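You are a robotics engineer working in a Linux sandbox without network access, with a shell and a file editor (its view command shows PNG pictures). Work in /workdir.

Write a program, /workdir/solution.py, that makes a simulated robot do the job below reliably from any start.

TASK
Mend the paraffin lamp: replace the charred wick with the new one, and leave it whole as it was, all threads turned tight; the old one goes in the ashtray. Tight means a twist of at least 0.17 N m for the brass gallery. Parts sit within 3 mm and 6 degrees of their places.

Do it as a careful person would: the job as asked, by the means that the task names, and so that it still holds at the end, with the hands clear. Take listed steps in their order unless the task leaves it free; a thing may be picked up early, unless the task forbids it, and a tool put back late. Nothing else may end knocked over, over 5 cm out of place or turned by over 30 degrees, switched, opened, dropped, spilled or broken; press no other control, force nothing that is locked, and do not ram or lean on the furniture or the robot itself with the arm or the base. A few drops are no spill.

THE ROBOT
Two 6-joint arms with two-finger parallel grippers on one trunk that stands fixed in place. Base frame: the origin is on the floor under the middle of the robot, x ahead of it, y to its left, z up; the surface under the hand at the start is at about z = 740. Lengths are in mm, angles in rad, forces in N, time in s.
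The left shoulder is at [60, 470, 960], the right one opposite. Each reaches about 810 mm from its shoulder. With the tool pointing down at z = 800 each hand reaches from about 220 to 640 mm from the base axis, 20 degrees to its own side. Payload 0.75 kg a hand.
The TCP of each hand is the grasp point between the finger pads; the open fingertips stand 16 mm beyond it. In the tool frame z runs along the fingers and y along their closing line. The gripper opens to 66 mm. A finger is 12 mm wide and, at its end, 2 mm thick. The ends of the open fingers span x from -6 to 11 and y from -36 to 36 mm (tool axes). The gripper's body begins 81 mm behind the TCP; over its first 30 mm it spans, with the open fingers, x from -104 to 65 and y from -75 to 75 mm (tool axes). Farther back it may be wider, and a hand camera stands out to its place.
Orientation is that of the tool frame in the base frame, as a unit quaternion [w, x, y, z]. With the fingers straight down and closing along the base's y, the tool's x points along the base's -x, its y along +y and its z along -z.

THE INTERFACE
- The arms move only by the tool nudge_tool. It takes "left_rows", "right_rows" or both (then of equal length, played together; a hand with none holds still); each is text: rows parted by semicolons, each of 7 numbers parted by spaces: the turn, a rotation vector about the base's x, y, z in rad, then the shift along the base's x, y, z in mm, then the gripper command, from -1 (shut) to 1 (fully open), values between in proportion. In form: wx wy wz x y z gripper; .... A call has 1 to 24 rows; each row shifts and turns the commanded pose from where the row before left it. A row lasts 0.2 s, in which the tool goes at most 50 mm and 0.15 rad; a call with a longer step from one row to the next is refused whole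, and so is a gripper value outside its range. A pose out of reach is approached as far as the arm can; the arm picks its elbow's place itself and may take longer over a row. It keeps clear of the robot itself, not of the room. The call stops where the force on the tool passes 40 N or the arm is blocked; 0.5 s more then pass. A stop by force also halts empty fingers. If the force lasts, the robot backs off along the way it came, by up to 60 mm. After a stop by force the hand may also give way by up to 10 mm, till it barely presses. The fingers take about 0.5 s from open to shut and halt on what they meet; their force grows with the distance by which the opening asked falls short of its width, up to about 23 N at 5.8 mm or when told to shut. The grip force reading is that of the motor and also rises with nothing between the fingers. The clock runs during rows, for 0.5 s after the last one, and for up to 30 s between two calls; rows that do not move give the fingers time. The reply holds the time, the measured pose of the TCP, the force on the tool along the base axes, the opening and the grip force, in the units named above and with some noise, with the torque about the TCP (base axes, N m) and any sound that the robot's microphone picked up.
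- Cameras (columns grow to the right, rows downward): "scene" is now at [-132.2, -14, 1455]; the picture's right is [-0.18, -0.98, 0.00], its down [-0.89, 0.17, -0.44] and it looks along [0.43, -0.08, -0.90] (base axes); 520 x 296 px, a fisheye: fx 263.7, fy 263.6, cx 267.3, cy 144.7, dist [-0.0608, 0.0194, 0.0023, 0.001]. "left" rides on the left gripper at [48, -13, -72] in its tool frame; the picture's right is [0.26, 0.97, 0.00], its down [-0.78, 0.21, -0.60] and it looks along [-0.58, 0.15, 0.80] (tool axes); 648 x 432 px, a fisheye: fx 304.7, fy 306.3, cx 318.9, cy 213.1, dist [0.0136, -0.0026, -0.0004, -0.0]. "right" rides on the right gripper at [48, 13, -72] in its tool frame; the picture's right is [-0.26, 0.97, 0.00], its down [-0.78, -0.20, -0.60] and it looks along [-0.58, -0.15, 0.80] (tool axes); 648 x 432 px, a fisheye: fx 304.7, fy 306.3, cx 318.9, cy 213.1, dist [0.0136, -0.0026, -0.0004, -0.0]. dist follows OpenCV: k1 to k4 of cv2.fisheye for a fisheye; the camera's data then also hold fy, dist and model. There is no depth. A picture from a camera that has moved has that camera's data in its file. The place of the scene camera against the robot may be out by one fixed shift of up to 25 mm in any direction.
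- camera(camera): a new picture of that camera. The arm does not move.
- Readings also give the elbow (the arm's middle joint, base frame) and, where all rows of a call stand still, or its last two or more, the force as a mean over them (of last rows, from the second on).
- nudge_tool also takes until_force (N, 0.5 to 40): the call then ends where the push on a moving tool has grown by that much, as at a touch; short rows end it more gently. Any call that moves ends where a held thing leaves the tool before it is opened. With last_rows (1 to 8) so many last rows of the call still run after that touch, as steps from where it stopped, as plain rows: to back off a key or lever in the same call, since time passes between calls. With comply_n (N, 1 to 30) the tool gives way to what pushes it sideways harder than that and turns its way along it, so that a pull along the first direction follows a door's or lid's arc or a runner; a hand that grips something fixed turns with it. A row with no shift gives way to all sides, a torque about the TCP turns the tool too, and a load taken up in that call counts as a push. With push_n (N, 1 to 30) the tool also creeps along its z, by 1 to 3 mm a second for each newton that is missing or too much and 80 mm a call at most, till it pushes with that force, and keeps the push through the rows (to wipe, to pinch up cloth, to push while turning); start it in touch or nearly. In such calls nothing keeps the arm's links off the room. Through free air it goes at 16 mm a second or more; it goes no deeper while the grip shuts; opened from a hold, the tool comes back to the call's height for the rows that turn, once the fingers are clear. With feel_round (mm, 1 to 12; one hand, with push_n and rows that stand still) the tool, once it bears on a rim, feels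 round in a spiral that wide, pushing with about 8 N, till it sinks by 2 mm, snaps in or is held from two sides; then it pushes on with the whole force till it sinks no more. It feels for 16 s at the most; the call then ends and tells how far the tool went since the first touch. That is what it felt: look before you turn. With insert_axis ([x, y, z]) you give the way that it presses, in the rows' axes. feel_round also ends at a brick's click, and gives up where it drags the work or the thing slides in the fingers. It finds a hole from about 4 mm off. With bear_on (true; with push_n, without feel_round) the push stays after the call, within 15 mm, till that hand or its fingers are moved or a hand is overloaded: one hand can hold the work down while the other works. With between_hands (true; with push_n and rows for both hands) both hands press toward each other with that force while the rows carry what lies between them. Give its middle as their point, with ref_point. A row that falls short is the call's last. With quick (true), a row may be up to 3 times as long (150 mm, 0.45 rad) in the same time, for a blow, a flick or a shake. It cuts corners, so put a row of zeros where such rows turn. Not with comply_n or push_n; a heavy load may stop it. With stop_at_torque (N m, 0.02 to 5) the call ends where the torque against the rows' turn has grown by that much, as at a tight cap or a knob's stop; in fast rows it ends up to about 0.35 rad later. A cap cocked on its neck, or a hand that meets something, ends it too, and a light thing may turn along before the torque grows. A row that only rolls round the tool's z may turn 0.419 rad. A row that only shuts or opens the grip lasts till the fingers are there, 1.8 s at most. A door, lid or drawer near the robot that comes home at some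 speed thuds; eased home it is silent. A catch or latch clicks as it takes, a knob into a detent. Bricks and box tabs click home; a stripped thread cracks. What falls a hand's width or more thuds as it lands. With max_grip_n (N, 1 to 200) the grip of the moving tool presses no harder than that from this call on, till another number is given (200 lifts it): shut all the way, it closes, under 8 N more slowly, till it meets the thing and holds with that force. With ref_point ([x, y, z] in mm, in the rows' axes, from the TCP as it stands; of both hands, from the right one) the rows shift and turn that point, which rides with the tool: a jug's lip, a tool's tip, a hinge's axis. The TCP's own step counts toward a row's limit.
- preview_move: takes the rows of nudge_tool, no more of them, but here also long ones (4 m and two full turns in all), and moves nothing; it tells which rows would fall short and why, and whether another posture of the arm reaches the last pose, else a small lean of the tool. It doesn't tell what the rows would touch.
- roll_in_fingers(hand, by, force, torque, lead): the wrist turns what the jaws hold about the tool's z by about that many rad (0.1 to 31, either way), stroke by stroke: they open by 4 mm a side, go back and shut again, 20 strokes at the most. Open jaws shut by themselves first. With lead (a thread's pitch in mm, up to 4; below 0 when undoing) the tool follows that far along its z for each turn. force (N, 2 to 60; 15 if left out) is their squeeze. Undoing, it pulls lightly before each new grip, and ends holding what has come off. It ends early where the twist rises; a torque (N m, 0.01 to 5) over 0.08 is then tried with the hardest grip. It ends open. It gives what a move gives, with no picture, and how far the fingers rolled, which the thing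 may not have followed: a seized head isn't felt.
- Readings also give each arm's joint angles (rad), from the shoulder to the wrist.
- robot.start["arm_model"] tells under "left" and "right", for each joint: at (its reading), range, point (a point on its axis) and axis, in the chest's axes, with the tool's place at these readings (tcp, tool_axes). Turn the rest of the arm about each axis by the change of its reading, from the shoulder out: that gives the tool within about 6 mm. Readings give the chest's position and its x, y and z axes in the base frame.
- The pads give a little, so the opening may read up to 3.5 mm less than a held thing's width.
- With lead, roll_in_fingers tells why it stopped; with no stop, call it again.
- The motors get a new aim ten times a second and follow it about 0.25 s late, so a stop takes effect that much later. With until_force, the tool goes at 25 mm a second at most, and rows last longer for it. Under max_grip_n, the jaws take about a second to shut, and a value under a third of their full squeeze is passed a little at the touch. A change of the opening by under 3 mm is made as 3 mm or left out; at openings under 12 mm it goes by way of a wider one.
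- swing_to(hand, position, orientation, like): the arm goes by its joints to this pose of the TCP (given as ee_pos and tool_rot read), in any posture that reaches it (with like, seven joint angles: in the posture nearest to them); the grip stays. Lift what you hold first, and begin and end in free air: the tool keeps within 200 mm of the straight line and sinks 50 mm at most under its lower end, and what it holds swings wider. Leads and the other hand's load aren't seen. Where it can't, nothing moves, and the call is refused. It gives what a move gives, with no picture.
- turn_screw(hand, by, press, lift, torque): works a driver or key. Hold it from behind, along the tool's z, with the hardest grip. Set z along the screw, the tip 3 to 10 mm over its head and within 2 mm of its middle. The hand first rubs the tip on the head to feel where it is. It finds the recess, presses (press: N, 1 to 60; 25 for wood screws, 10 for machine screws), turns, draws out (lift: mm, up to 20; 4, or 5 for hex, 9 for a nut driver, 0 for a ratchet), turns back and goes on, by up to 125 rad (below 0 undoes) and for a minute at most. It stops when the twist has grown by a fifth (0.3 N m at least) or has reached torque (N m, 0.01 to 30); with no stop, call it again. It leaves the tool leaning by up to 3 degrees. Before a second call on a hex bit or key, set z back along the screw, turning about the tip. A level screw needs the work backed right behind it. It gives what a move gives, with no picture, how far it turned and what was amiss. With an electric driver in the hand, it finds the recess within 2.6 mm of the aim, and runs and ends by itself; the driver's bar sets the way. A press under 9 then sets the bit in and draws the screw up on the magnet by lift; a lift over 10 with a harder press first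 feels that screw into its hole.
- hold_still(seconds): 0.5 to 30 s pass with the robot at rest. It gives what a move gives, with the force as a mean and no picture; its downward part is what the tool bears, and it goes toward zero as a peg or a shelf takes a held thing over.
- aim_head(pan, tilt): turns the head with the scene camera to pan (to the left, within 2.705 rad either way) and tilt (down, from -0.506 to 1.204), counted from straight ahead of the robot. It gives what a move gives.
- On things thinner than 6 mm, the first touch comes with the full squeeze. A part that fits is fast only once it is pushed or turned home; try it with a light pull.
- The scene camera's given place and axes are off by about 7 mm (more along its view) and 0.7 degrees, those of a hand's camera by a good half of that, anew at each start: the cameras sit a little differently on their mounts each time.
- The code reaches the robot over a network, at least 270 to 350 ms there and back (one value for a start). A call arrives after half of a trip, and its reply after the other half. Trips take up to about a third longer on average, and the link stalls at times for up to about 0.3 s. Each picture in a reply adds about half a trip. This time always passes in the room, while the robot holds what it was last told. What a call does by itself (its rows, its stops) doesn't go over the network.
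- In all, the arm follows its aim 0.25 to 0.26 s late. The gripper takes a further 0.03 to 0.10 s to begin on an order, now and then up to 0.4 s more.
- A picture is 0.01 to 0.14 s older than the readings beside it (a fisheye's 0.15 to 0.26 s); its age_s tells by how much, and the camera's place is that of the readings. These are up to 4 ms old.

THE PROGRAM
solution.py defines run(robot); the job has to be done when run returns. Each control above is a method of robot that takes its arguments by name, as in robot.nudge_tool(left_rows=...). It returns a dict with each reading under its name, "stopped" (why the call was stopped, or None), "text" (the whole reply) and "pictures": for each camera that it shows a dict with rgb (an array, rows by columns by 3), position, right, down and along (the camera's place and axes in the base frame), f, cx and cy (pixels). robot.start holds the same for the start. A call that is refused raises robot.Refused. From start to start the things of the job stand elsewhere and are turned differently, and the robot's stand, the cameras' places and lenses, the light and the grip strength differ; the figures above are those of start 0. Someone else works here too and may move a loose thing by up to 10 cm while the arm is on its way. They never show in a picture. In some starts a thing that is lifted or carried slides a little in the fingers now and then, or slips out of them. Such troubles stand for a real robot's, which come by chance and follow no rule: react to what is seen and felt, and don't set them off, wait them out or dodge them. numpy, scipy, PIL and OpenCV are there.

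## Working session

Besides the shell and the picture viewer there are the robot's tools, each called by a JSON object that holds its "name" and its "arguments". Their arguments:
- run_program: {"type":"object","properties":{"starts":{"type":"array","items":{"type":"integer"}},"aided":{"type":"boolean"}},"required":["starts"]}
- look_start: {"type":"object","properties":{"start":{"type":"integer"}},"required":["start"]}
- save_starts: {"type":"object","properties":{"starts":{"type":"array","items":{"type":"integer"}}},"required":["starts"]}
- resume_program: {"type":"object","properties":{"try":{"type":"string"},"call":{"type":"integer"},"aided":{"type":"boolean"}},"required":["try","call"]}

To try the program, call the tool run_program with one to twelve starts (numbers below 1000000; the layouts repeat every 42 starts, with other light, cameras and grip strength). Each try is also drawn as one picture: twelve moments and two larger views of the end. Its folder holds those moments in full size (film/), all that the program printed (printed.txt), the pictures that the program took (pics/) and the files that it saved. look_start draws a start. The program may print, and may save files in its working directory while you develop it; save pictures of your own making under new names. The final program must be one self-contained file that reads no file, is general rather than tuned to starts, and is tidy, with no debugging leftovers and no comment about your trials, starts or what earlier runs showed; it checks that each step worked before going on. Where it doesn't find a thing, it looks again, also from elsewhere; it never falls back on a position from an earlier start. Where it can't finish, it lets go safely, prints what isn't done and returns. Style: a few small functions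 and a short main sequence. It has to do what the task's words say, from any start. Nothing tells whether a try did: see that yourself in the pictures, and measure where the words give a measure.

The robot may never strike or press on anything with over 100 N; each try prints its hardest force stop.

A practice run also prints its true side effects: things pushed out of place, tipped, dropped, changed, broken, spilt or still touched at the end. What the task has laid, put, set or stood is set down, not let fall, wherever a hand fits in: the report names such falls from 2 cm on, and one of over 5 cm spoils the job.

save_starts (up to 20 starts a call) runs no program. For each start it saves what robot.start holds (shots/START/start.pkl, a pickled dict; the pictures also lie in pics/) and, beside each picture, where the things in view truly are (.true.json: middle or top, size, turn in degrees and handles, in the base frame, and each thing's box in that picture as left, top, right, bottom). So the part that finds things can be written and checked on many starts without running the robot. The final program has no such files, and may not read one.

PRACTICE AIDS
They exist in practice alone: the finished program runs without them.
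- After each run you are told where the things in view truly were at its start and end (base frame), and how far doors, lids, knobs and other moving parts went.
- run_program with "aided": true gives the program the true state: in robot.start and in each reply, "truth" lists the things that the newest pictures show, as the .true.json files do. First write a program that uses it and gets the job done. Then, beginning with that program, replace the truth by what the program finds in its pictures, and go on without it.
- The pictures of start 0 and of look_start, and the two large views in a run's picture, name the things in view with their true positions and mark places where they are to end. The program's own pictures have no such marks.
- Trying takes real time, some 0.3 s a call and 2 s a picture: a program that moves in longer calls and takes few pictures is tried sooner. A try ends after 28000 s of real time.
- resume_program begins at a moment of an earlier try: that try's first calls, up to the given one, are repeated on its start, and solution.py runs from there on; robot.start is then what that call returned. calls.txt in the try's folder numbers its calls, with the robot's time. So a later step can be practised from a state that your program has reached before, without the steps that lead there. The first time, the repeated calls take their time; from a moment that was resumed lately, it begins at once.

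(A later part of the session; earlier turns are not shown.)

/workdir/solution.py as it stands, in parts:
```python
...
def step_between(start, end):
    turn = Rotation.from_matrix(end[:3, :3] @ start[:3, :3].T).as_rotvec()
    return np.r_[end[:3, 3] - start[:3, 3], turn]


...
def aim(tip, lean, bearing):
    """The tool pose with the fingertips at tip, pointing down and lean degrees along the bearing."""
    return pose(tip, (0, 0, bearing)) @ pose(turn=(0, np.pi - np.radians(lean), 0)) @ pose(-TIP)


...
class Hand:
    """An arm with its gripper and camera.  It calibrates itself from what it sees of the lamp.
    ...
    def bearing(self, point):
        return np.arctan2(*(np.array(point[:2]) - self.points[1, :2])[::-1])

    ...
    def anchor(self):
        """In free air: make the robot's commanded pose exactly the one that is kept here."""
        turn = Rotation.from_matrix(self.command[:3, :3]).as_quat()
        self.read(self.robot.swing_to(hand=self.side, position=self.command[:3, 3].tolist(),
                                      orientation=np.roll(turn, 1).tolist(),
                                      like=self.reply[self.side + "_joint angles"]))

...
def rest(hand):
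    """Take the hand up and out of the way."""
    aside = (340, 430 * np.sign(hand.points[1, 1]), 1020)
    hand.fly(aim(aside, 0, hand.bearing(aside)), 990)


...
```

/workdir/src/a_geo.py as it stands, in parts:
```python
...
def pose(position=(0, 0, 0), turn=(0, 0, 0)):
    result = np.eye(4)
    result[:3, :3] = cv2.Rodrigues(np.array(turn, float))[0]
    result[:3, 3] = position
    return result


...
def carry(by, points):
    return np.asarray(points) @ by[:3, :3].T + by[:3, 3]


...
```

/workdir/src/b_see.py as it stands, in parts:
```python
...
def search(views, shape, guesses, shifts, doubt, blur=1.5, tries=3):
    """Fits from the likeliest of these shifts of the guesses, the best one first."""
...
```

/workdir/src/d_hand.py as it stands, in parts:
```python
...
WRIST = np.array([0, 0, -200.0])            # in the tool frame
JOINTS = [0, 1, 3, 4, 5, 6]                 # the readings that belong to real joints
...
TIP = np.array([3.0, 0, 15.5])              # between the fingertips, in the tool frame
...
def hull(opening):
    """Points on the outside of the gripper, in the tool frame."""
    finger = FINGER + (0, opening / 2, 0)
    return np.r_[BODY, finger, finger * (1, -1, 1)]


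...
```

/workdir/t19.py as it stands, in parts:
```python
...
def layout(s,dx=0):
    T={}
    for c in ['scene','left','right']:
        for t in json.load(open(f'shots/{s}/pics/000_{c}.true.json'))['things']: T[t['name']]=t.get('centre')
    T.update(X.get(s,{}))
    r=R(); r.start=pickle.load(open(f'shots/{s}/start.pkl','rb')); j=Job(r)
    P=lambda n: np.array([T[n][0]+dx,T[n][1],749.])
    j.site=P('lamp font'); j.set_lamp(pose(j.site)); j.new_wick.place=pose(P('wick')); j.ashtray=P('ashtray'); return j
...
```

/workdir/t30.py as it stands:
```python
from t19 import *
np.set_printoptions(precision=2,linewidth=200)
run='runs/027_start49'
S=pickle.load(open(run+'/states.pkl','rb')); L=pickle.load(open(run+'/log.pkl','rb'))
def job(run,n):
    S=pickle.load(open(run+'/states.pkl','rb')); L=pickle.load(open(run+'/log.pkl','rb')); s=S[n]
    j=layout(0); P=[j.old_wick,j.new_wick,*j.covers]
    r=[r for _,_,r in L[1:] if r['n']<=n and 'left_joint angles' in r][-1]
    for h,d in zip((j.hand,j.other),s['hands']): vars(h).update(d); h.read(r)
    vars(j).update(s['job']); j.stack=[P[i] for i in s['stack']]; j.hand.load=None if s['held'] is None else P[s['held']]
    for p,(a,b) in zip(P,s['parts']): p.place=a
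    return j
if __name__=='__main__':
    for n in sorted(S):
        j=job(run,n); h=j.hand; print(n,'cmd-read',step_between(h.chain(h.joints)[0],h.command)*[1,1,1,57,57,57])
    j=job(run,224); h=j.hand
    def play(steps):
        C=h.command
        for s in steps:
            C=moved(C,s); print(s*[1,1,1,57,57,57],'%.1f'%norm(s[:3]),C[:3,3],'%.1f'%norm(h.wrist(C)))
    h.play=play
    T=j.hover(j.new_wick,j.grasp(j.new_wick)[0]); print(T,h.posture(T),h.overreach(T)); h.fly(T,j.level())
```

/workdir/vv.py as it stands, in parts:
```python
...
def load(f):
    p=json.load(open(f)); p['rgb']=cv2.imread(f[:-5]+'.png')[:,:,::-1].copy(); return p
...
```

```bash
cd /workdir; for r in 24 42; do echo "### $r"; awk '/SCATTER/,0' runs/033_start$r/trace.txt | cut -c1-170 | head -62; done
```

```text
### 24
   [202] SCATTER new wick to [298.4  43.3 749. ] bearing 155
   [204] travel foot [287.1 -48.7 808.6] z [  5.8 -14.  -55.3] j6 0.017 w 41.9 F [1.7, -1.8, -0.7] T [-0.06, 0.02, -0.04]
   [205] fit WICK at [292.1 -39.4 753.3] d=[5.2 5.2 3.7] tilt 0.0 sup 0.02/0.02 n 175 (0.1s)
   [205] fit WICK at [377.1 -97.7 750. ] d=[ 90.3 -53.1   0.4] tilt 0.3 sup 0.76/0.75 n 62 (0.2s)
   [206] travel foot [260.4  16.7 917.2] z [ -0.1   0.8 -57.3] j6 0.031 w 41.9 F [-3.8, 7.2, -2.9] T [-0.04, -0.06, 0.01]
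   [207] fit WICK at [294.2  41.9 748.9] d=[-37.2  94.6   2.5] tilt 0.0 sup 0.38/0.35 n 85 (0.3s)
   [207] fit WICK at [320.6  33.7 755.2] d=[-30.8  86.4   1.9] tilt 76.2 sup 0.59/0.58 n 104 (3.3s)
   [208] travel foot [285.   69.  841.6] z [  0.3  -0.4 -57.3] j6 0.035 w 41.9 F [-1.9, 3.8, -0.4] T [-0.02, -0.1, -0.01]
   [209] fit WICK at [320.8  33.4 755.4] d=[-0.8 -6.6 -0.5] tilt 76.8 sup 0.57/0.45 n 136 (0.6s)
   [211] !! nudge_tool stopped=None ["left hand out of reach, approached as far as the arm can: row 12 (row 12: the arm would meet the robot's body; short by 12.0 mm and 
   [212] !! nudge_tool stopped=None ["left hand out of reach, approached as far as the arm can: row 1 (row 1: the arm would meet the robot's body; short by 13.0 mm and 0.
   [213] !! nudge_tool stopped=None ["left hand out of reach, approached as far as the arm can: row 1 (row 1: the arm would meet the robot's body; short by 12.0 mm and 0.
   [214] !! nudge_tool stopped=None ["left hand out of reach, approached as far as the arm can: row 1 (row 1: the arm would meet the robot's body; short by 11.0 mm and 0.
   [215] !! nudge_tool stopped=None ["left hand out of reach, approached as far as the arm can: row 1 (row 1: the arm would meet the robot's body; short by 12.0 mm and 0.
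   [215] travel foot [296.6  43.3 815.7] z [ 33.  -13.8 -44.8] j6 -1.201 w 41.9 F [-0.1, -1.2, 4.1] T [0.07, -0.02, 0.07]
   [216] fit WICK at [320.3  32.9 755.6] d=[-0.5 -0.5  0.2] tilt 76.4 sup 0.63/0.61 n 173 (0.1s)
   [216] fit WICK at [320.   32.6 752.8] d=[-0.7 -0.9 -2.6] tilt 75.1 sup 0.65/0.64 n 172 (0.1s)
   [217] !! nudge_tool stopped=None ["left hand out of reach, approached as far as the arm can: row 7 (row 7: the arm would meet the robot's body; short by 20.0 mm and 0.
   [218] !! nudge_tool stopped=None ["left hand out of reach, approached as far as the arm can: row 1 (row 1: the arm would meet the robot's body; short by 12.0 mm and 0.
   [219] !! nudge_tool stopped=None ["left hand out of reach, approached as far as the arm can: row 1 (row 1: the arm would meet the robot's body; short by 13.0 mm and 0.
   [220] !! nudge_tool stopped=None ["left hand out of reach, approached as far as the arm can: row 1 (row 1: the arm would meet the robot's body; short by 12.0 mm and 0.
   [221] !! nudge_tool stopped=None ["left hand out of reach, approached as far as the arm can: row 1 (row 1: the arm would meet the robot's body; short by 13.0 mm and 0.
   [221] travel foot [296.1  45.7 817.9] z [ 33.5 -14.8 -44.1] j6 -1.136 w 41.9 F [-0.5, -2.1, 3.7] T [0.05, 0.01, 0.09]
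   [222] !! nudge_tool stopped=None ["left hand out of reach, approached as far as the arm can: row 1 (row 1: the arm would meet the robot's body; short by 13.0 mm and 0.
      [222] lower [ 0.7  4.3 61.1] 0.0 [-0.3, -0.9, 3.2]
   [223] !! nudge_tool stopped=None ["left hand out of reach, approached as far as the arm can: row 1 (row 1: the arm would meet the robot's body; short by 10.0 mm and 0.
      [223] lower [ 0.5  5.  60.5] 0.0 [-1.3, -0.7, 2.9]
   [224] !! nudge_tool stopped=None ["left hand out of reach, approached as far as the arm can: row 1 (row 1: the arm would meet the robot's body; short by 10.0 mm and 0.
      [224] lower [ 0.5  5.  60.5] 3.0 [-0.6, -1.6, 2.8]
   [225] !! nudge_tool stopped=None ["left hand out of reach, approached as far as the arm can: row 1 (row 1: the arm would meet the robot's body; short by 10.0 mm and 0.
      [225] lower [ 0.5  5.  60.5] 6.0 [-0.7, 0.5, 3.4]
   [227] lower -> 60.5 foot [295.3  47.  816.7] z [ 33.3 -14.6 -44.3] j6 -1.147 w 41.9 F [-0.4, 1.1, -4.2] T [-0.11, 0.05, -0.02]
the fingers met something on their way to the new wick
   [229] MISHAP t=418
   [233] travel foot [285.2  89.1 920. ] z [ -0.6   2.6 -57.2] j6 0.056 w 41.9 F [1.7, -4.8, -0.3] T [-0.04, -0.09, 0.1]
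   [234] fit WICK at [306.8  43.5 749.2] d=[-45.9   8.8   2.5] tilt 0.1 sup 0.30/0.26 n 86 (0.3s)
   [234] fit WICK at [320.6  32.1 755.8] d=[-52.   -2.5   2.2] tilt 76.9 sup 0.66/0.55 n 86 (3.4s)
   [235] travel foot [286.7  69.8 836.2] z [ -0.3   0.5 -57.3] j6 0.031 w 41.9 F [-3.8, 8.4, -1.0] T [-0.1, -0.02, 0.1]
   [236] fit WICK at [320.2  33.  755.7] d=[-1.4 -5.8 -0.2] tilt 75.2 sup 0.61/0.50 n 142 (0.6s)
   [236] recover foot [286.7  69.8 836.2] z [ -0.3   0.5 -57.3] j6 0.031 w 41.9 F [-3.8, 8.4, -1.0] T [-0.1, -0.02, 0.1]
   [238] !! nudge_tool stopped=None ["left hand out of reach, approached as far as the arm can: row 13 (row 13: the arm would meet the robot's body; short by 6.0 mm and 0
   [239] !! nudge_tool stopped=None ["left hand out of reach, approached as far as the arm can: row 1 (row 1: the arm would meet the robot's body; short by 14.0 mm and 0.
   [240] !! nudge_tool stopped=None ["left hand out of reach, approached as far as the arm can: row 1 (row 1: the arm would meet the robot's body; short by 13.0 mm and 0.
   [241] !! nudge_tool stopped=None ["left hand out of reach, approached as far as the arm can: row 1 (row 1: the arm would meet the robot's body; short by 13.0 mm and 0.
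   [242] !! nudge_tool stopped=None ["left hand out of reach, approached as far as the arm can: row 1 (row 1: the arm would meet the robot's body; short by 13.0 mm and 0.
   [242] travel foot [295.1  42.7 811.6] z [ 31.8 -13.8 -45.7] j6 -1.250 w 41.9 F [-0.8, 0.1, 1.6] T [0.0, -0.07, 0.02]
   [243] fit WICK at [320.3  32.4 754.5] d=[ 0.2 -0.6 -1.2] tilt 75.1 sup 0.66/0.00 n 175 (0.1s)
   [243] fit WICK at [320.2  32.3 754.5] d=[ 0.  -0.7 -1.3] tilt 74.6 sup 0.69/0.00 n 175 (0.1s)
   [244] !! nudge_tool stopped=None ["left hand out of reach, approached as far as the arm can: row 1 (row 1: the arm would meet the robot's body; short by 14.0 mm and 0.
   [245] !! nudge_tool stopped=None ["left hand out of reach, approached as far as the arm can: row 1 (row 1: the arm would meet the robot's body; short by 14.0 mm and 0.
   [246] !! nudge_tool stopped=None ["left hand out of reach, approached as far as the arm can: row 1 (row 1: the arm would meet the robot's body; short by 13.0 mm and 0.
   [247] !! nudge_tool stopped=None ["left hand out of reach, approached as far as the arm can: row 1 (row 1: the arm would meet the robot's body; short by 13.0 mm and 0.
   [247] travel foot [294.8  43.5 811. ] z [ 31.7 -13.7 -45.7] j6 -1.250 w 41.9 F [-0.4, 0.5, 1.8] T [-0.01, -0.02, 0.01]
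   [248] !! nudge_tool stopped=None ["left hand out of reach, approached as far as the arm can: row 1 (row 1: the arm would meet the robot's body; short by 12.0 mm and 0.
      [248] lower [-0.8  2.  52.3] 0.0 [-0.5, -0.4, 1.4]
   [249] !! nudge_tool stopped=None ["left hand out of reach, approached as far as the arm can: row 1 (row 1: the arm would meet the robot's body; short by 9.0 mm and 0.0
      [249] lower [-0.9  2.3 51.4] 0.0 [-1.2, 0.5, 2.0]
   [250] !! nudge_tool stopped=None ["left hand out of reach, approached as far as the arm can: row 1 (row 1: the arm would meet the robot's body; short by 9.0 mm and 0.0
      [250] lower [-0.9  2.3 51.4] 3.0 [-0.6, 0.8, 2.5]
   [251] !! nudge_tool stopped=None ["left hand out of reach, approached as far as the arm can: row 1 (row 1: the arm would meet the robot's body; short by 8.0 mm and 0.0
      [251] lower [-0.9  2.3 51.4] 6.0 [0.0, 1.0, 0.2]
   [253] lower -> 51.4 foot [294.6  44.1 809.9] z [ 31.7 -13.5 -45.8] j6 -1.255 w 41.9 F [-0.6, 3.7, -2.4] T [-0.08, 0.05, -0.02]
### 42
   [234] SCATTER new wick to [277.7 130.3 749. ] bearing 217
   [235] !! nudge_tool stopped=None ["left hand out of reach, approached as far as the arm can: row 1 (row 1: the arm would meet the robot's body; short by 17.0 mm and 0.
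   [236] !! nudge_tool stopped=None ["left hand out of reach, approached as far as the arm can: row 1 (row 1: the arm would meet the robot's body; short by 2.0 mm and 0.1
   [237] !! nudge_tool stopped=None ["left hand out of reach, approached as far as the arm can: row 5 (row 5: the arm would meet the robot's body; short by 2.0 mm and 0.0
   [238] !! nudge_tool stopped=None ["left hand out of reach, approached as far as the arm can: row 1 (row 1: the arm would meet the robot's body; short by 2.0 mm and 0.1
   [239] !! nudge_tool stopped=None ["left hand out of reach, approached as far as the arm can: row 1 (row 1: the arm would meet the robot's body; short by 7.0 mm and 0.0
   [240] !! nudge_tool stopped=None ["left hand out of reach, approached as far as the arm can: row 1 (row 1: the arm would meet the robot's body; short by 2.0 mm and 0.1
   [241] !! nudge_tool stopped=None ["left hand out of reach, approached as far as the arm can: row 5 (row 5: the arm would meet the robot's body; short by 2.0 mm and 0.0
   [242] !! nudge_tool stopped=None ["left hand out of reach, approached as far as the arm can: row 1 (row 1: the arm would meet the robot's body; short by 3.0 mm and 0.1
   [243] !! nudge_tool stopped=None ["left hand out of reach, approached as far as the arm can: row 1 (row 1: the arm would meet the robot's body; short by 10.0 mm and 0.
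   [244] !! nudge_tool stopped=None ["left hand out of reach, approached as far as the arm can: row 1 (row 1: the arm would meet the robot's body; short by 3.0 mm and 0.1
   [244] travel foot [340.3  40.1 766.4] z [ 30.4 -22.5 -43.1] j6 -0.929 w 42.0 F [0.9, -1.4, -4.2] T [0.05, 0.05, -0.16]
   [245] fit WICK at [297.1  72.3 744.9] d=[ 2.6 -7.3 -4. ] tilt 0.1 sup 0.02/0.01 n 202 (0.1s)
   [245] fit WICK at [429.5  64.  748.9] d=[135.  -15.6  -0. ] tilt 0.0 sup 0.22/0.21 n 40 (0.2s)
   [246] !! nudge_tool stopped=None ["left hand out of reach, approached as far as the arm can: row 1 (row 1: the arm would meet the robot's body; short by 16.0 mm and 0.
   [247] !! nudge_tool stopped=None ["left hand out of reach, approached as far as the arm can: row 1 (row 1: the arm would meet the robot's body; short by 7.0 mm and 0.1
   [248] !! nudge_tool stopped=None ["left hand out of reach, approached as far as the arm can: row 1 (row 1: the arm would meet the robot's body; short by 4.0 mm and 0.0
   [249] !! nudge_tool stopped=None ["left hand out of reach, approached as far as the arm can: row 1 (row 1: the arm would meet the robot's body; short by 7.0 mm and 0.1
   [250] !! nudge_tool stopped=None ["left hand out of reach, approached as far as the arm can: row 1 (row 1: the arm would meet the robot's body; short by 4.0 mm and 0.0
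   [251] !! nudge_tool stopped=None ["left hand out of reach, approached as far as the arm can: row 1 (row 1: the arm would meet the robot's body; short by 7.0 mm and 0.1
   [252] !! nudge_tool stopped=None ["left hand out of reach, approached as far as the arm can: row 1 (row 1: the arm would meet the robot's body; short by 4.0 mm and 0.0
   [253] !! nudge_tool stopped=None ["left hand out of reach, approached as far as the arm can: row 1 (row 1: the arm would meet the robot's body; short by 7.0 mm and 0.1
   [254] !! nudge_tool stopped=None ["left hand out of reach, approached as far as the arm can: row 1 (row 1: the arm would meet the robot's body; short by 4.0 mm and 0.0
   [255] !! nudge_tool stopped=None ["left hand out of reach, approached as far as the arm can: row 1 (row 1: the arm would meet the robot's body; short by 7.0 mm and 0.1
   [255] travel foot [341.1  38.5 768.9] z [ 30.5 -22.7 -42.9] j6 -0.929 w 42.0 F [1.3, -2.4, -4.0] T [0.05, 0.04, -0.07]
   [256] fit WICK at [292.5 -90.2 749.6] d=[ -47.4 -176.5    2.8] tilt 0.1 sup 0.47/0.39 n 40 (0.4s)
   [256] fit WICK at [ 273.9 -117.3  754.9] d=[ -85.8 -203.6    1.2] tilt 76.9 sup 0.53/0.52 n 56 (3.7s)
   [257] !! nudge_tool stopped=None ["left hand out of reach, approached as far as the arm can: row 1 (row 1: the arm would meet the robot's body; short by 16.0 mm and 0.
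   [258] !! nudge_tool stopped=None ["left hand out of reach, approached as far as the arm can: row 1 (row 1: the arm would meet the robot's body; short by 4.0 mm and 0.1
   [259] !! nudge_tool stopped=None ["left hand out of reach, approached as far as the arm can: row 1 (row 1: the arm would meet the robot's body; short by 4.0 mm and 0.0
   [260] !! nudge_tool stopped=None ["left hand out of reach, approached as far as the arm can: row 1 (row 1: the arm would meet the robot's body; short by 5.0 mm and 0.0
   [261] !! nudge_tool stopped=None ["left hand out of reach, approached as far as the arm can: row 1 (row 1: the arm would meet the robot's body; short by 4.0 mm and 0.0
   [262] !! nudge_tool stopped=None ["left hand out of reach, approached as far as the arm can: row 1 (row 1: the arm would meet the robot's body; short by 5.0 mm and 0.0
   [263] !! nudge_tool stopped=None ["left hand out of reach, approached as far as the arm can: row 1 (row 1: the arm would meet the robot's body; short by 4.0 mm and 0.0
   [264] !! nudge_tool stopped=None ["left hand out of reach, approached as far as the arm can: row 1 (row 1: the arm would meet the robot's body; short by 5.0 mm and 0.0
   [265] !! nudge_tool stopped=None ["left hand out of reach, approached as far as the arm can: row 1 (row 1: the arm would meet the robot's body; short by 4.0 mm and 0.0
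   [266] !! nudge_tool stopped=None ["left hand out of reach, approached as far as the arm can: row 1 (row 1: the arm would meet the robot's body; short by 5.0 mm and 0.0
   [266] travel foot [340.9  36.5 771.5] z [ 30.5 -23.  -42.7] j6 -0.927 w 42.0 F [-0.2, -2.1, -2.2] T [0.01, -0.01, -0.07]
   [267] fit WICK at [ 278.2 -106.   756.1] d=[-19.3 -10.9   0.2] tilt 75.6 sup 0.29/0.28 n 123 (0.6s)
   [268] !! nudge_tool stopped=None ["left hand out of reach, approached as far as the arm can: row 1 (row 1: the arm would meet the robot's body; short by 15.0 mm and 0.
   [269] !! nudge_tool stopped=None ["left hand out of reach, approached as far as the arm can: row 1 (row 1: the arm would meet the robot's body; short by 11.0 mm and 0.
   [270] !! nudge_tool stopped=None ["left hand out of reach, approached as far as the arm can: row 1 (row 1: the arm would meet the robot's body; short by 4.0 mm and 0.0
   [271] !! nudge_tool stopped=None ["left hand out of reach, approached as far as the arm can: row 1 (row 1: the arm would meet the robot's body; short by 10.0 mm and 0.
   [272] !! nudge_tool stopped=None ["left hand out of reach, approached as far as the arm can: row 1 (row 1: the arm would meet the robot's body; short by 4.0 mm and 0.0
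   [273] !! nudge_tool stopped=None ["left hand out of reach, approached as far as the arm can: row 1 (row 1: the arm would meet the robot's body; short by 9.0 mm and 0.1
   [274] !! nudge_tool stopped=None ["left hand out of reach, approached as far as the arm can: row 1 (row 1: the arm would meet the robot's body; short by 3.0 mm and 0.0
   [275] !! nudge_tool stopped=None ["left hand out of reach, approached as far as the arm can: row 1 (row 1: the arm would meet the robot's body; short by 9.0 mm and 0.1
   [276] !! nudge_tool stopped=None ["left hand out of reach, approached as far as the arm can: row 1 (row 1: the arm would meet the robot's body; short by 4.0 mm and 0.0
   [277] !! nudge_tool stopped=None ["left hand out of reach, approached as far as the arm can: row 1 (row 1: the arm would meet the robot's body; short by 10.0 mm and 0.
   [277] travel foot [340.9  36.5 771.5] z [ 30.5 -23.  -42.7] j6 -0.927 w 42.0 F [1.4, -0.5, -2.1] T [0.0, 0.01, -0.03]
   [278] fit WICK at [329.7   1.5 749. ] d=[  -8.5 -175.5    2.2] tilt 0.1 sup 0.27/0.22 n 70 (0.4s)
   [278] fit WICK at [353.1  52.1 756.3] d=[  -4.9 -125.     2.6] tilt 78.4 sup 0.36/0.31 n 216 (3.9s)
   [279] !! nudge_tool stopped=None ["left hand out of reach, approached as far as the arm can: row 1 (row 1: the arm would meet the robot's body; short by 15.0 mm and 0.
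   [280] !! nudge_tool stopped=None ["left hand out of reach, approached as far as the arm can: row 1 (row 1: the arm would meet the robot's body; short by 3.0 mm and 0.1
   [281] !! nudge_tool stopped=None ["left hand out of reach, approached as far as the arm can: row 1 (row 1: the arm would meet the robot's body; short by 10.0 mm and 0.
   [282] !! nudge_tool stopped=None ["left hand out of reach, approached as far as the arm can: row 1 (row 1: the arm would meet the robot's body; short by 3.0 mm and 0.1
   [283] !! nudge_tool stopped=None ["left hand out of reach, approached as far as the arm can: row 5 (row 5: the arm would meet the robot's body; short by 2.0 mm and 0.0
   [284] !! nudge_tool stopped=None ["left hand out of reach, approached as far as the arm can: row 1 (row 1: the arm would meet the robot's body; short by 3.0 mm and 0.1
   [285] !! nudge_tool stopped=None ["left hand out of reach, approached as far as the arm can: row 5 (row 5: the arm would meet the robot's body; short by 2.0 mm and 0.0
   [286] !! nudge_tool stopped=None ["left hand out of reach, approached as far as the arm can: row 1 (row 1: the arm would meet the robot's body; short by 3.0 mm and 0.1
   [287] !! nudge_tool stopped=None ["left hand out of reach, approached as far as the arm can: row 1 (row 1: the arm would meet the robot's body; short by 10.0 mm and 0.
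   [288] !! nudge_tool stopped=None ["left hand out of reach, approached as far as the arm can: row 1 (row 1: the arm would meet the robot's body; short by 3.0 mm and 0.1
```

```bash
cd /workdir; cat > t50.py <<'P'
from t30 import *
import glob,re
for run in sorted(glob.glob('runs/02[4-9]_start*')+glob.glob('runs/03[0-9]_start*')):
    try: L=pickle.load(open(run+'/log.pkl','rb'))
    except Exception: continue
    last=-9; 
    for a,k,r in L[1:]:
        if 'out of reach' in r['text']:
            if r['n']-last>12:
                side='left' if 'left hand out' in r['text'] else 'right'
                why=re.search(r'\(row \d+: ([^;]*)',r['text'])
                print(run[5:],r['n'],side,why and why[1],np.array(r[side+'_ee_pos']).round(),np.array(r[side+'_joint angles'])[JOINTS],np.array(r[side+'_elbow']).round())
            last=r['n']
L=pickle.load(open('runs/033_start42/log.pkl','rb'))
for a,k,r in L[1:]:
    if r['n'] in (233,234,235,236): print(r['n'],[l for l in r['text'].split('\n') if not l.startswith(('left_','right_','chest','head'))], r['left_joint angles'],r['left_ee_pos'])
print(L[0][2]['arm_model']['left']['range'],L[0][2]['arm_model']['left']['point'])
P
python t50.py | cut -c1-700
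```

```text
026_start46 176 left joint 2 at its end (1 is at the shoulder) [563.  93. 890.] [ 0.51  1.16  0.28  0.44  1.56 -1.3 ] [ 321.  325. 1027.]
027_start49 226 left the arm is stretched [ 326. -116.  950.] [ 1.13  1.03  0.29  0.04  1.49 -0.04] [ 182.  210. 1064.]
033_start20 460 left joint 5 at its end (1 is at the shoulder) [459. 292. 914.] [ 0.51  0.91  0.8  -0.23  2.18  2.68] [ 299.  337. 1097.]
033_start20 476 left joint 5 at its end (1 is at the shoulder) [379. 269. 959.] [ 0.73  0.69  1.16 -0.4   2.19  1.12] [ 236.  312. 1154.]
033_start21 269 left the arm would meet the robot's body [172. 165. 852.] [1.19 0.16 2.12 0.06 0.91 0.01] [  99.  372. 1247.]
033_start21 282 left the arm would meet the robot's body [193. 132. 851.] [1.17 0.27 1.95 0.06 0.98 0.01] [ 114.  343. 1233.]
033_start21 324 left the arm would meet the robot's body [ 263. -152.  817.] [ 1.41  0.95  1.03 -0.79  0.76  1.28] [ 106.  195. 1085.]
033_start24 139 left the arm would meet the robot's body [196.  40. 852.] [ 1.28  0.46  1.63 -0.04  1.02  0.04] [ 113.  290. 1202.]
033_start24 211 left the arm would meet the robot's body [276.  36. 829.] [ 1.31  0.46  1.93 -1.15  0.55 -1.2 ] [ 109.  290. 1203.]
033_start24 238 left the arm would meet the robot's body [275.  36. 825.] [ 1.3   0.46  1.93 -1.12  0.53 -1.25] [ 110.  289. 1201.]
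033_start24 264 left the arm would meet the robot's body [275.  36. 824.] [ 1.29  0.46  1.92 -1.08  0.53 -1.3 ] [ 111.  289. 1201.]
033_start24 290 left the arm would meet the robot's body [274.  36. 822.] [ 1.29  0.47  1.93 -1.09  0.52 -1.28] [ 111.  289. 1201.]
033_start24 316 left the arm would meet the robot's body [274.  37. 826.] [ 1.3   0.46  1.94 -1.12  0.53 -1.24] [ 109.  291. 1203.]
033_start24 342 left the arm would meet the robot's body [274.  36. 825.] [ 1.3   0.46  1.94 -1.13  0.53 -1.23] [ 110.  290. 1202.]
033_start24 368 left the arm would meet the robot's body [274.  37. 827.] [ 1.3   0.46  1.94 -1.13  0.54 -1.23] [ 109.  290. 1203.]
033_start24 395 left the arm would meet the robot's body [275.  37. 826.] [ 1.3   0.46  1.94 -1.13  0.53 -1.24] [ 110.  291. 1203.]
033_start24 422 left the arm would meet the robot's body [274.  36. 827.] [ 1.31  0.46  1.94 -1.15  0.54 -1.22] [ 109.  291. 1203.]
033_start24 449 left the arm would meet the robot's body [275.  36. 825.] [ 1.3   0.46  1.93 -1.12  0.53 -1.24] [ 110.  290. 1202.]
033_start39 647 left joint 5 at its end (1 is at the shoulder) [ 514.  360. 1000.] [ 0.4   0.82  0.62 -0.47  2.19  1.67] [ 300.  370. 1121.]
033_start42 204 left the arm would meet the robot's body [312.  38. 804.] [ 1.15  0.5   1.98 -1.59  0.26 -1.23] [ 141.  291. 1194.]
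033_start42 315 left the arm would meet the robot's body [192. 157. 854.] [ 1.2   0.14  2.13 -0.07  0.82 -0.01] [  97.  375. 1248.]
033_start42 342 left the arm would meet the robot's body [317.  33. 815.] [ 1.17  0.5   1.9  -1.18  0.37 -1.44] [ 137.  289. 1194.]
033_start42 368 left the arm would meet the robot's body [316.  31. 813.] [ 1.17  0.51  1.89 -1.14  0.36 -1.48] [ 138.  287. 1192.]
033_start42 394 left the arm would meet the robot's body [314.  30. 813.] [ 1.17  0.51  1.9  -1.15  0.36 -1.47] [ 137.  288. 1193.]
033_start42 420 left the arm would meet the robot's body [314.  30. 813.] [ 1.18  0.51  1.9  -1.15  0.36 -1.45] [ 137.  287. 1193.]
033_start42 446 left the arm would meet the robot's body [316.  28. 812.] [ 1.17  0.52  1.89 -1.14  0.36 -1.48] [ 138.  286. 1191.]
033_start42 468 left the arm would meet the robot's body [316.  29. 811.] [ 1.18  0.52  1.87 -1.09  0.38 -1.51] [ 137.  284. 1190.]
033_start42 494 left the arm would meet the robot's body [314.  32. 811.] [ 1.17  0.51  1.89 -1.1   0.37 -1.51] [ 137.  287. 1192.]
033_start42 520 left the arm would meet the robot's body [316.  31. 813.] [ 1.17  0.51  1.9  -1.17  0.36 -1.45] [ 137.  288. 1193.]
033_start42 546 left the arm would meet the robot's body [317.  29. 810.] [ 1.17  0.52  1.88 -1.11  0.36 -1.51] [ 139.  285. 1190.]
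233 ['t: 409.9', "left joints allow a turn about the tool's z of: [2.094, 0.0]"] [1.147, 0.6, 0.0, 1.986, -1.93, 0.272, -0.885] [309.1, 40.0, 765.8]
234 ['t: 410.9', "left hand out of reach, approached as far as the arm can: row 1 (row 1: the arm would meet the robot's body; short by 6.0 mm and 0.0 rad)", "left joints allow a turn about the tool's z of: [2.094, 0.0]"] [1.147, 0.6, 0.0, 1.986, -1.929, 0.272, -0.885] [309.1, 40.1, 765.7]
235 ['t: 412.4', "left hand out of reach, approached as far as the arm can: row 1 (row 1: the arm would meet the robot's body; short by 17.0 mm and 0.017 rad)", "left joints allow a turn about the tool's z of: [2.094, 0.0]"] [1.147, 0.6, 0.0, 1.986, -1.929, 0.272, -0.885] [309.1, 40.2, 765.6]
236 ['t: 413.4', "left hand out of reach, approached as far as the arm can: row 1 (row 1: the arm would meet the robot's body; short by 2.0 mm and 0.105 rad)", "left joints allow a turn about the tool's z of: [2.094, 0.0]"] [1.147, 0.6, 0.0, 1.986, -1.929, 0.272, -0.885] [309.1, 40.2, 765.6]
[[-3.05433, 3.05433], [-1.81514, 1.22173], [0.0, 0.0], [0.03491, 3.10669], [-3.05433, 3.05433], [-1.8326, 2.19911], [-3.05433, 3.05433]] [[60.0, 470.0, -48.0], [60.0, 470.0, 0.0], [60.0, 470.0, 0.0], [101.6, 421.7, 299.1], [230.0, 272.8, 335.9], [294.2, 198.4, 354.3], [292.8, 199.8, 249.6]]
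```

```bash
cd /workdir; cat src/{a_geo,b_see,c_parts,d_hand}.py > solution.py; cat >> solution.py <<'P'
import pickle
def run(robot):
    h=Hand(robot,'left'); o=Hand(robot,'right'); o.anchor(); h.anchor(); rest(o); rest(h); out=[]
    for y in (-150,-50,50,150,250,350):
      for z in (770,870,970):
        for lean,turn in ((0,0),(25,0),(45,0),(45,.8),(25,1.2),(0,1.5),(0,-1.5),(-25,0)):
            p=np.array([400,y,z]) if y>0 else np.array([330,y,z]); A=aim(p,lean,h.bearing(p)+turn)
            mid=aim((400,200,900),0,-.6)
            steps=[step_between(h.command,mid),step_between(mid,A)]+[np.array([-15,0,0,0,0,0.])]*20
            rows=';'.join(' '.join(f'{v:.5f}' for v in (*s[3:],*s[:3],1)) for s in steps)
            try: t=robot.preview_move(left_rows=rows)['text']
            except robot.Refused as e: t='REF '+str(e)
            out.append((y,z,lean,turn,A,t))
    pickle.dump(out,open('probe.pkl','wb')); print(out[50][-1][:900])
P
python -c "import solution"
```

```text
(no output)
```

{"name": "run_program", "arguments": {"starts": [0], "aided": true}}

```text
start 0: the program ran to its end; ended at 60 s after 148 calls; force stops 0; side effects: none; picture: runs/034_start0/film.png
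truly, at the start (base frame, mm): wick middle [300.0, 82.0, 769.0], turned 95.0 degrees; glass chimney middle [420.0, 130.0, 903.0], turned -90.0 degrees; opal shade middle [420.0, 130.0, 915.0], turned -90.0 degrees; brass gallery middle [420.0, 130.0, 843.0], turned -90.0 degrees; dish top [330.0, -130.0, 753.0], turned -90.0 degrees; ashtray middle [330.0, -130.0, 758.0], turned -90.0 degrees; lamp font middle [420.0, 130.0, 795.0], turned -90.0 degrees; lamp board middle [400.0, 130.0, 756.0], turned -90.0 degrees
truly, at the end (base frame, mm): wick middle [300.0, 82.0, 769.0], turned 95.0 degrees; burner cone middle [420.0, 130.0, 854.0], turned -90.0 degrees; glass chimney middle [420.0, 130.0, 903.0], turned -90.0 degrees; opal shade middle [420.0, 130.0, 915.0], turned -90.0 degrees; brass gallery middle [420.0, 130.0, 843.0], turned -90.0 degrees; dish top [330.0, -130.0, 753.0], turned -90.0 degrees; lamp font middle [420.0, 130.0, 795.0], turned -90.0 degrees; ashtray middle [330.0, -130.0, 758.0], turned -90.0 degrees; lamp board middle [400.0, 130.0, 756.0], turned -90.0 degrees
left hand would fall short: row 10, 11, 12, 13, 14, 15, 16, 17, 18, 19, 20, 21, 22 (row 10: the arm would meet the robot's body; short by 7.0 mm and 0.0 rad; no clear posture reaches the last pose from here)
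```

```bash
cd /workdir; cat > t51.py <<'P'
from t19 import *
import re
O=pickle.load(open('runs/034_start0/probe.pkl','rb')); h=layout(0).hand; B=[]
for y,z,lean,turn,A,t in O:
    m=re.search(r"row (\d+): ([^;]*); short by (\S+) mm",t)
    if not m or int(m[1])<3 or 'body' not in m[2]: continue
    T=pose((-15*(int(m[1])-2)+float(m[3]),0,0))@A; W=carry(T,WRIST); H=carry(T,hull(66)); k=H[:,0].argmin()
    B.append((y,z,lean,turn,T)); 
    if z!=970 or lean==0 and turn==0: print(y,z,lean,turn,'tip x %.0f'%carry(T,TIP)[0],'W',W,'r %.0f'%norm(W[:2]),'hull',H[k],'r %.0f'%norm(H[:,:2],axis=1).min())
pickle.dump(B,open('bound.pkl','wb'))
P
python t51.py
```

```text
-150 770 25 0 tip x 253 W [218. -69. 967.] r 228 hull [ 157. -118.  845.] r 174
-150 770 45 0 tip x 279 W [219. -12. 925.] r 219 hull [172.  -6. 886.] r 173
-150 770 45 0.8 tip x 291 W [150. -97. 925.] r 179 hull [ 113. -126.  886.] r 150
-50 770 0 0 tip x 242 W [243. -53. 986.] r 249 hull [162. -59. 866.] r 172
-50 770 25 0 tip x 255 W [214.  28. 967.] r 216 hull [158. -25. 845.] r 160
-50 770 45 0 tip x 283 W [214.  83. 925.] r 229 hull [167.  87. 886.] r 176
-50 770 45 0.8 tip x 291 W [147.  -7. 925.] r 147 hull [112. -38. 886.] r 118
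-50 770 25 1.2 tip x 274 W [186. -60. 967.] r 195 hull [145. -24. 938.] r 147
-50 770 0 1.5 tip x 223 W [226. -49. 986.] r 231 hull [152. -42. 850.] r 158
-50 770 0 -1.5 tip x 234 W [231. -52. 986.] r 237 hull [104. -42. 866.] r 112
50 770 0 0 tip x 239 W [241.  48. 986.] r 246 hull [162.  25. 866.] r 164
50 770 25 0 tip x 256 W [200. 119. 967.] r 233 hull [146. 122. 938.] r 165
50 770 45 0 tip x 287 W [192. 167. 925.] r 255 hull [146. 161. 886.] r 187
50 770 45 0.8 tip x 291 W [141.  64. 925.] r 155 hull [113.  26. 886.] r 116
50 770 25 1.2 tip x 268 W [184.  23. 967.] r 185 hull [137.  50. 938.] r 146
50 770 0 1.5 tip x 232 W [234.  52. 986.] r 240 hull [161.  43. 870.] r 167
50 770 0 -1.5 tip x 240 W [238.  48. 986.] r 243 hull [111.  32. 866.] r 115
150 770 0 0 tip x 235 W [237. 148. 986.] r 280 hull [162. 115. 866.] r 199
150 770 25 0 tip x 258 W [194. 211. 967.] r 286 hull [140. 206. 938.] r 212
150 770 45 0 tip x 288 W [179. 253. 925.] r 310 hull [133. 241. 886.] r 232
150 770 45 0.8 tip x 290 W [140. 143. 925.] r 200 hull [113. 182. 886.] r 155
150 770 25 1.2 tip x 261 W [181. 112. 967.] r 213 hull [131. 132. 938.] r 175
150 770 0 1.5 tip x 236 W [238. 152. 986.] r 283 hull [164. 185. 866.] r 214
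150 770 0 -1.5 tip x 242 W [240. 148. 986.] r 282 hull [116. 115. 866.] r 163
150 770 -25 0 tip x 216 W [284.  86. 964.] r 297 hull [171. 101. 833.] r 195
250 770 0 0 tip x 230 W [233. 248. 986.] r 340 hull [159. 254. 850.] r 261
250 770 25 0 tip x 267 W [193. 298. 967.] r 355 hull [140. 284. 938.] r 281
250 770 45 0.8 tip x 286 W [140. 216. 925.] r 257 hull [106. 250. 886.] r 212
250 770 25 1.2 tip x 254 W [182. 198. 967.] r 269 hull [129. 209. 938.] r 228
250 770 0 1.5 tip x 240 W [242. 252. 986.] r 350 hull [163. 272. 866.] r 282
250 770 0 -1.5 tip x 244 W [243. 247. 986.] r 346 hull [127. 192. 866.] r 230
250 770 -25 0 tip x 207 W [286. 199. 964.] r 348 hull [169. 233. 868.] r 253
350 770 0 0 tip x 221 W [224. 349. 986.] r 415 hull [151. 338. 850.] r 335
350 770 45 0.8 tip x 285 W [150. 283. 925.] r 321 hull [110. 308. 886.] r 278
350 770 25 1.2 tip x 257 W [199. 283. 967.] r 346 hull [145. 281. 938.] r 308
350 770 0 1.5 tip x 243 W [244. 353. 986.] r 429 hull [163. 353. 866.] r 359
350 770 0 -1.5 tip x 241 W [240. 347. 986.] r 422 hull [140. 267. 866.] r 301
350 770 -25 0 tip x 197 W [285. 319. 964.] r 428 hull [164. 325. 868.] r 331
350 870 0 0 tip x 132 W [ 135.  349. 1086.] r 374 hull [ 62. 338. 950.] r 299
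350 870 25 0 tip x 155 W [  72.  379. 1067.] r 386 hull [  24.  354. 1038.] r 307
350 870 45 0.8 tip x 164 W [  29.  283. 1025.] r 285 hull [-11. 308. 986.] r 238
350 870 25 1.2 tip x 141 W [  83.  283. 1067.] r 295 hull [  29.  281. 1038.] r 246
350 870 0 1.5 tip x 131 W [ 132.  353. 1086.] r 377 hull [ 51. 353. 966.] r 311
350 870 0 -1.5 tip x 109 W [ 108.  347. 1086.] r 364 hull [  8. 267. 966.] r 259
350 870 -25 0 tip x 130 W [ 218.  319. 1064.] r 386 hull [ 97. 325. 968.] r 299
```

```bash
cd /workdir && ls && wc -l src/*.py && cat final.sh mk.sh
```

```text
ba.py
bound.pkl
dev.py
e1.py
e2.py
e3.py
e4.py
e5.py
e6.py
e7.py
e8.py
e9.py
ed.py
ex.py
final.sh
fits.py
geo.py
glass.pkl
lib0.py
mk.sh
model0.py
mont.py
old
pf.py
pics
runs
sh.py
shots
solution.py
sor.py
src
start0
summ.py
t1.py
t10.py
t11.py
t12.py
t13.py
t14.py
t15.py
t16.py
t17.py
t18.py
t19.py
t2.py
t20.py
t21.py
t22.py
t23.py
t24.py
t25.py
t26.py
t27.py
t28.py
t3.py
t30.py
t31.py
t32.py
t33.py
t34.py
t35.py
t36.py
t37.py
t38.py
t39.py
t4.py
t40.py
t41.py
t42.py
t43.py
t44.py
t45.py
t46.py
t47.py
t48.py
t49.py
t5.py
t50.py
t51.py
t6.py
t7.py
t8.py
t9.py
tab.py
v
vv.py
vw.py
x1.py
x2.py
x3.py
x4.py
x5.py
x6.py
x7.py
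x8.py
x9.py
  199 src/a_geo.py
  211 src/b_see.py
   31 src/c_parts.py
  346 src/d_hand.py
  584 src/e_job.py
 1371 total
#!/bin/bash
cat src/a_geo.py src/b_see.py src/c_parts.py src/d_hand.py src/e_job.py | grep -vE '^\s*_(trace|cal|twists|mishap)\(' > solution.py
python -c "import solution" && wc solution.py && grep -nE '\b_[a-z]+\(' solution.py
#!/bin/bash
# mk.sh [RUN CALL [extra.py]] : development build
cat src/a_geo.py src/b_see.py src/c_parts.py src/d_hand.py src/e_job.py > solution.py
if [ -n "$1" ]; then python - $1 $2 >> solution.py <<'P'
import sys,pickle,base64
s=pickle.load(open(sys.argv[1]+'/states.pkl','rb'))[int(sys.argv[2])]
print('\n_RESUME=%r'%base64.b64encode(pickle.dumps(s)))
P
fi
[ -n "$3" ] && cat $3 >> solution.py
cat dev.py >> solution.py; python -c "import solution"
```

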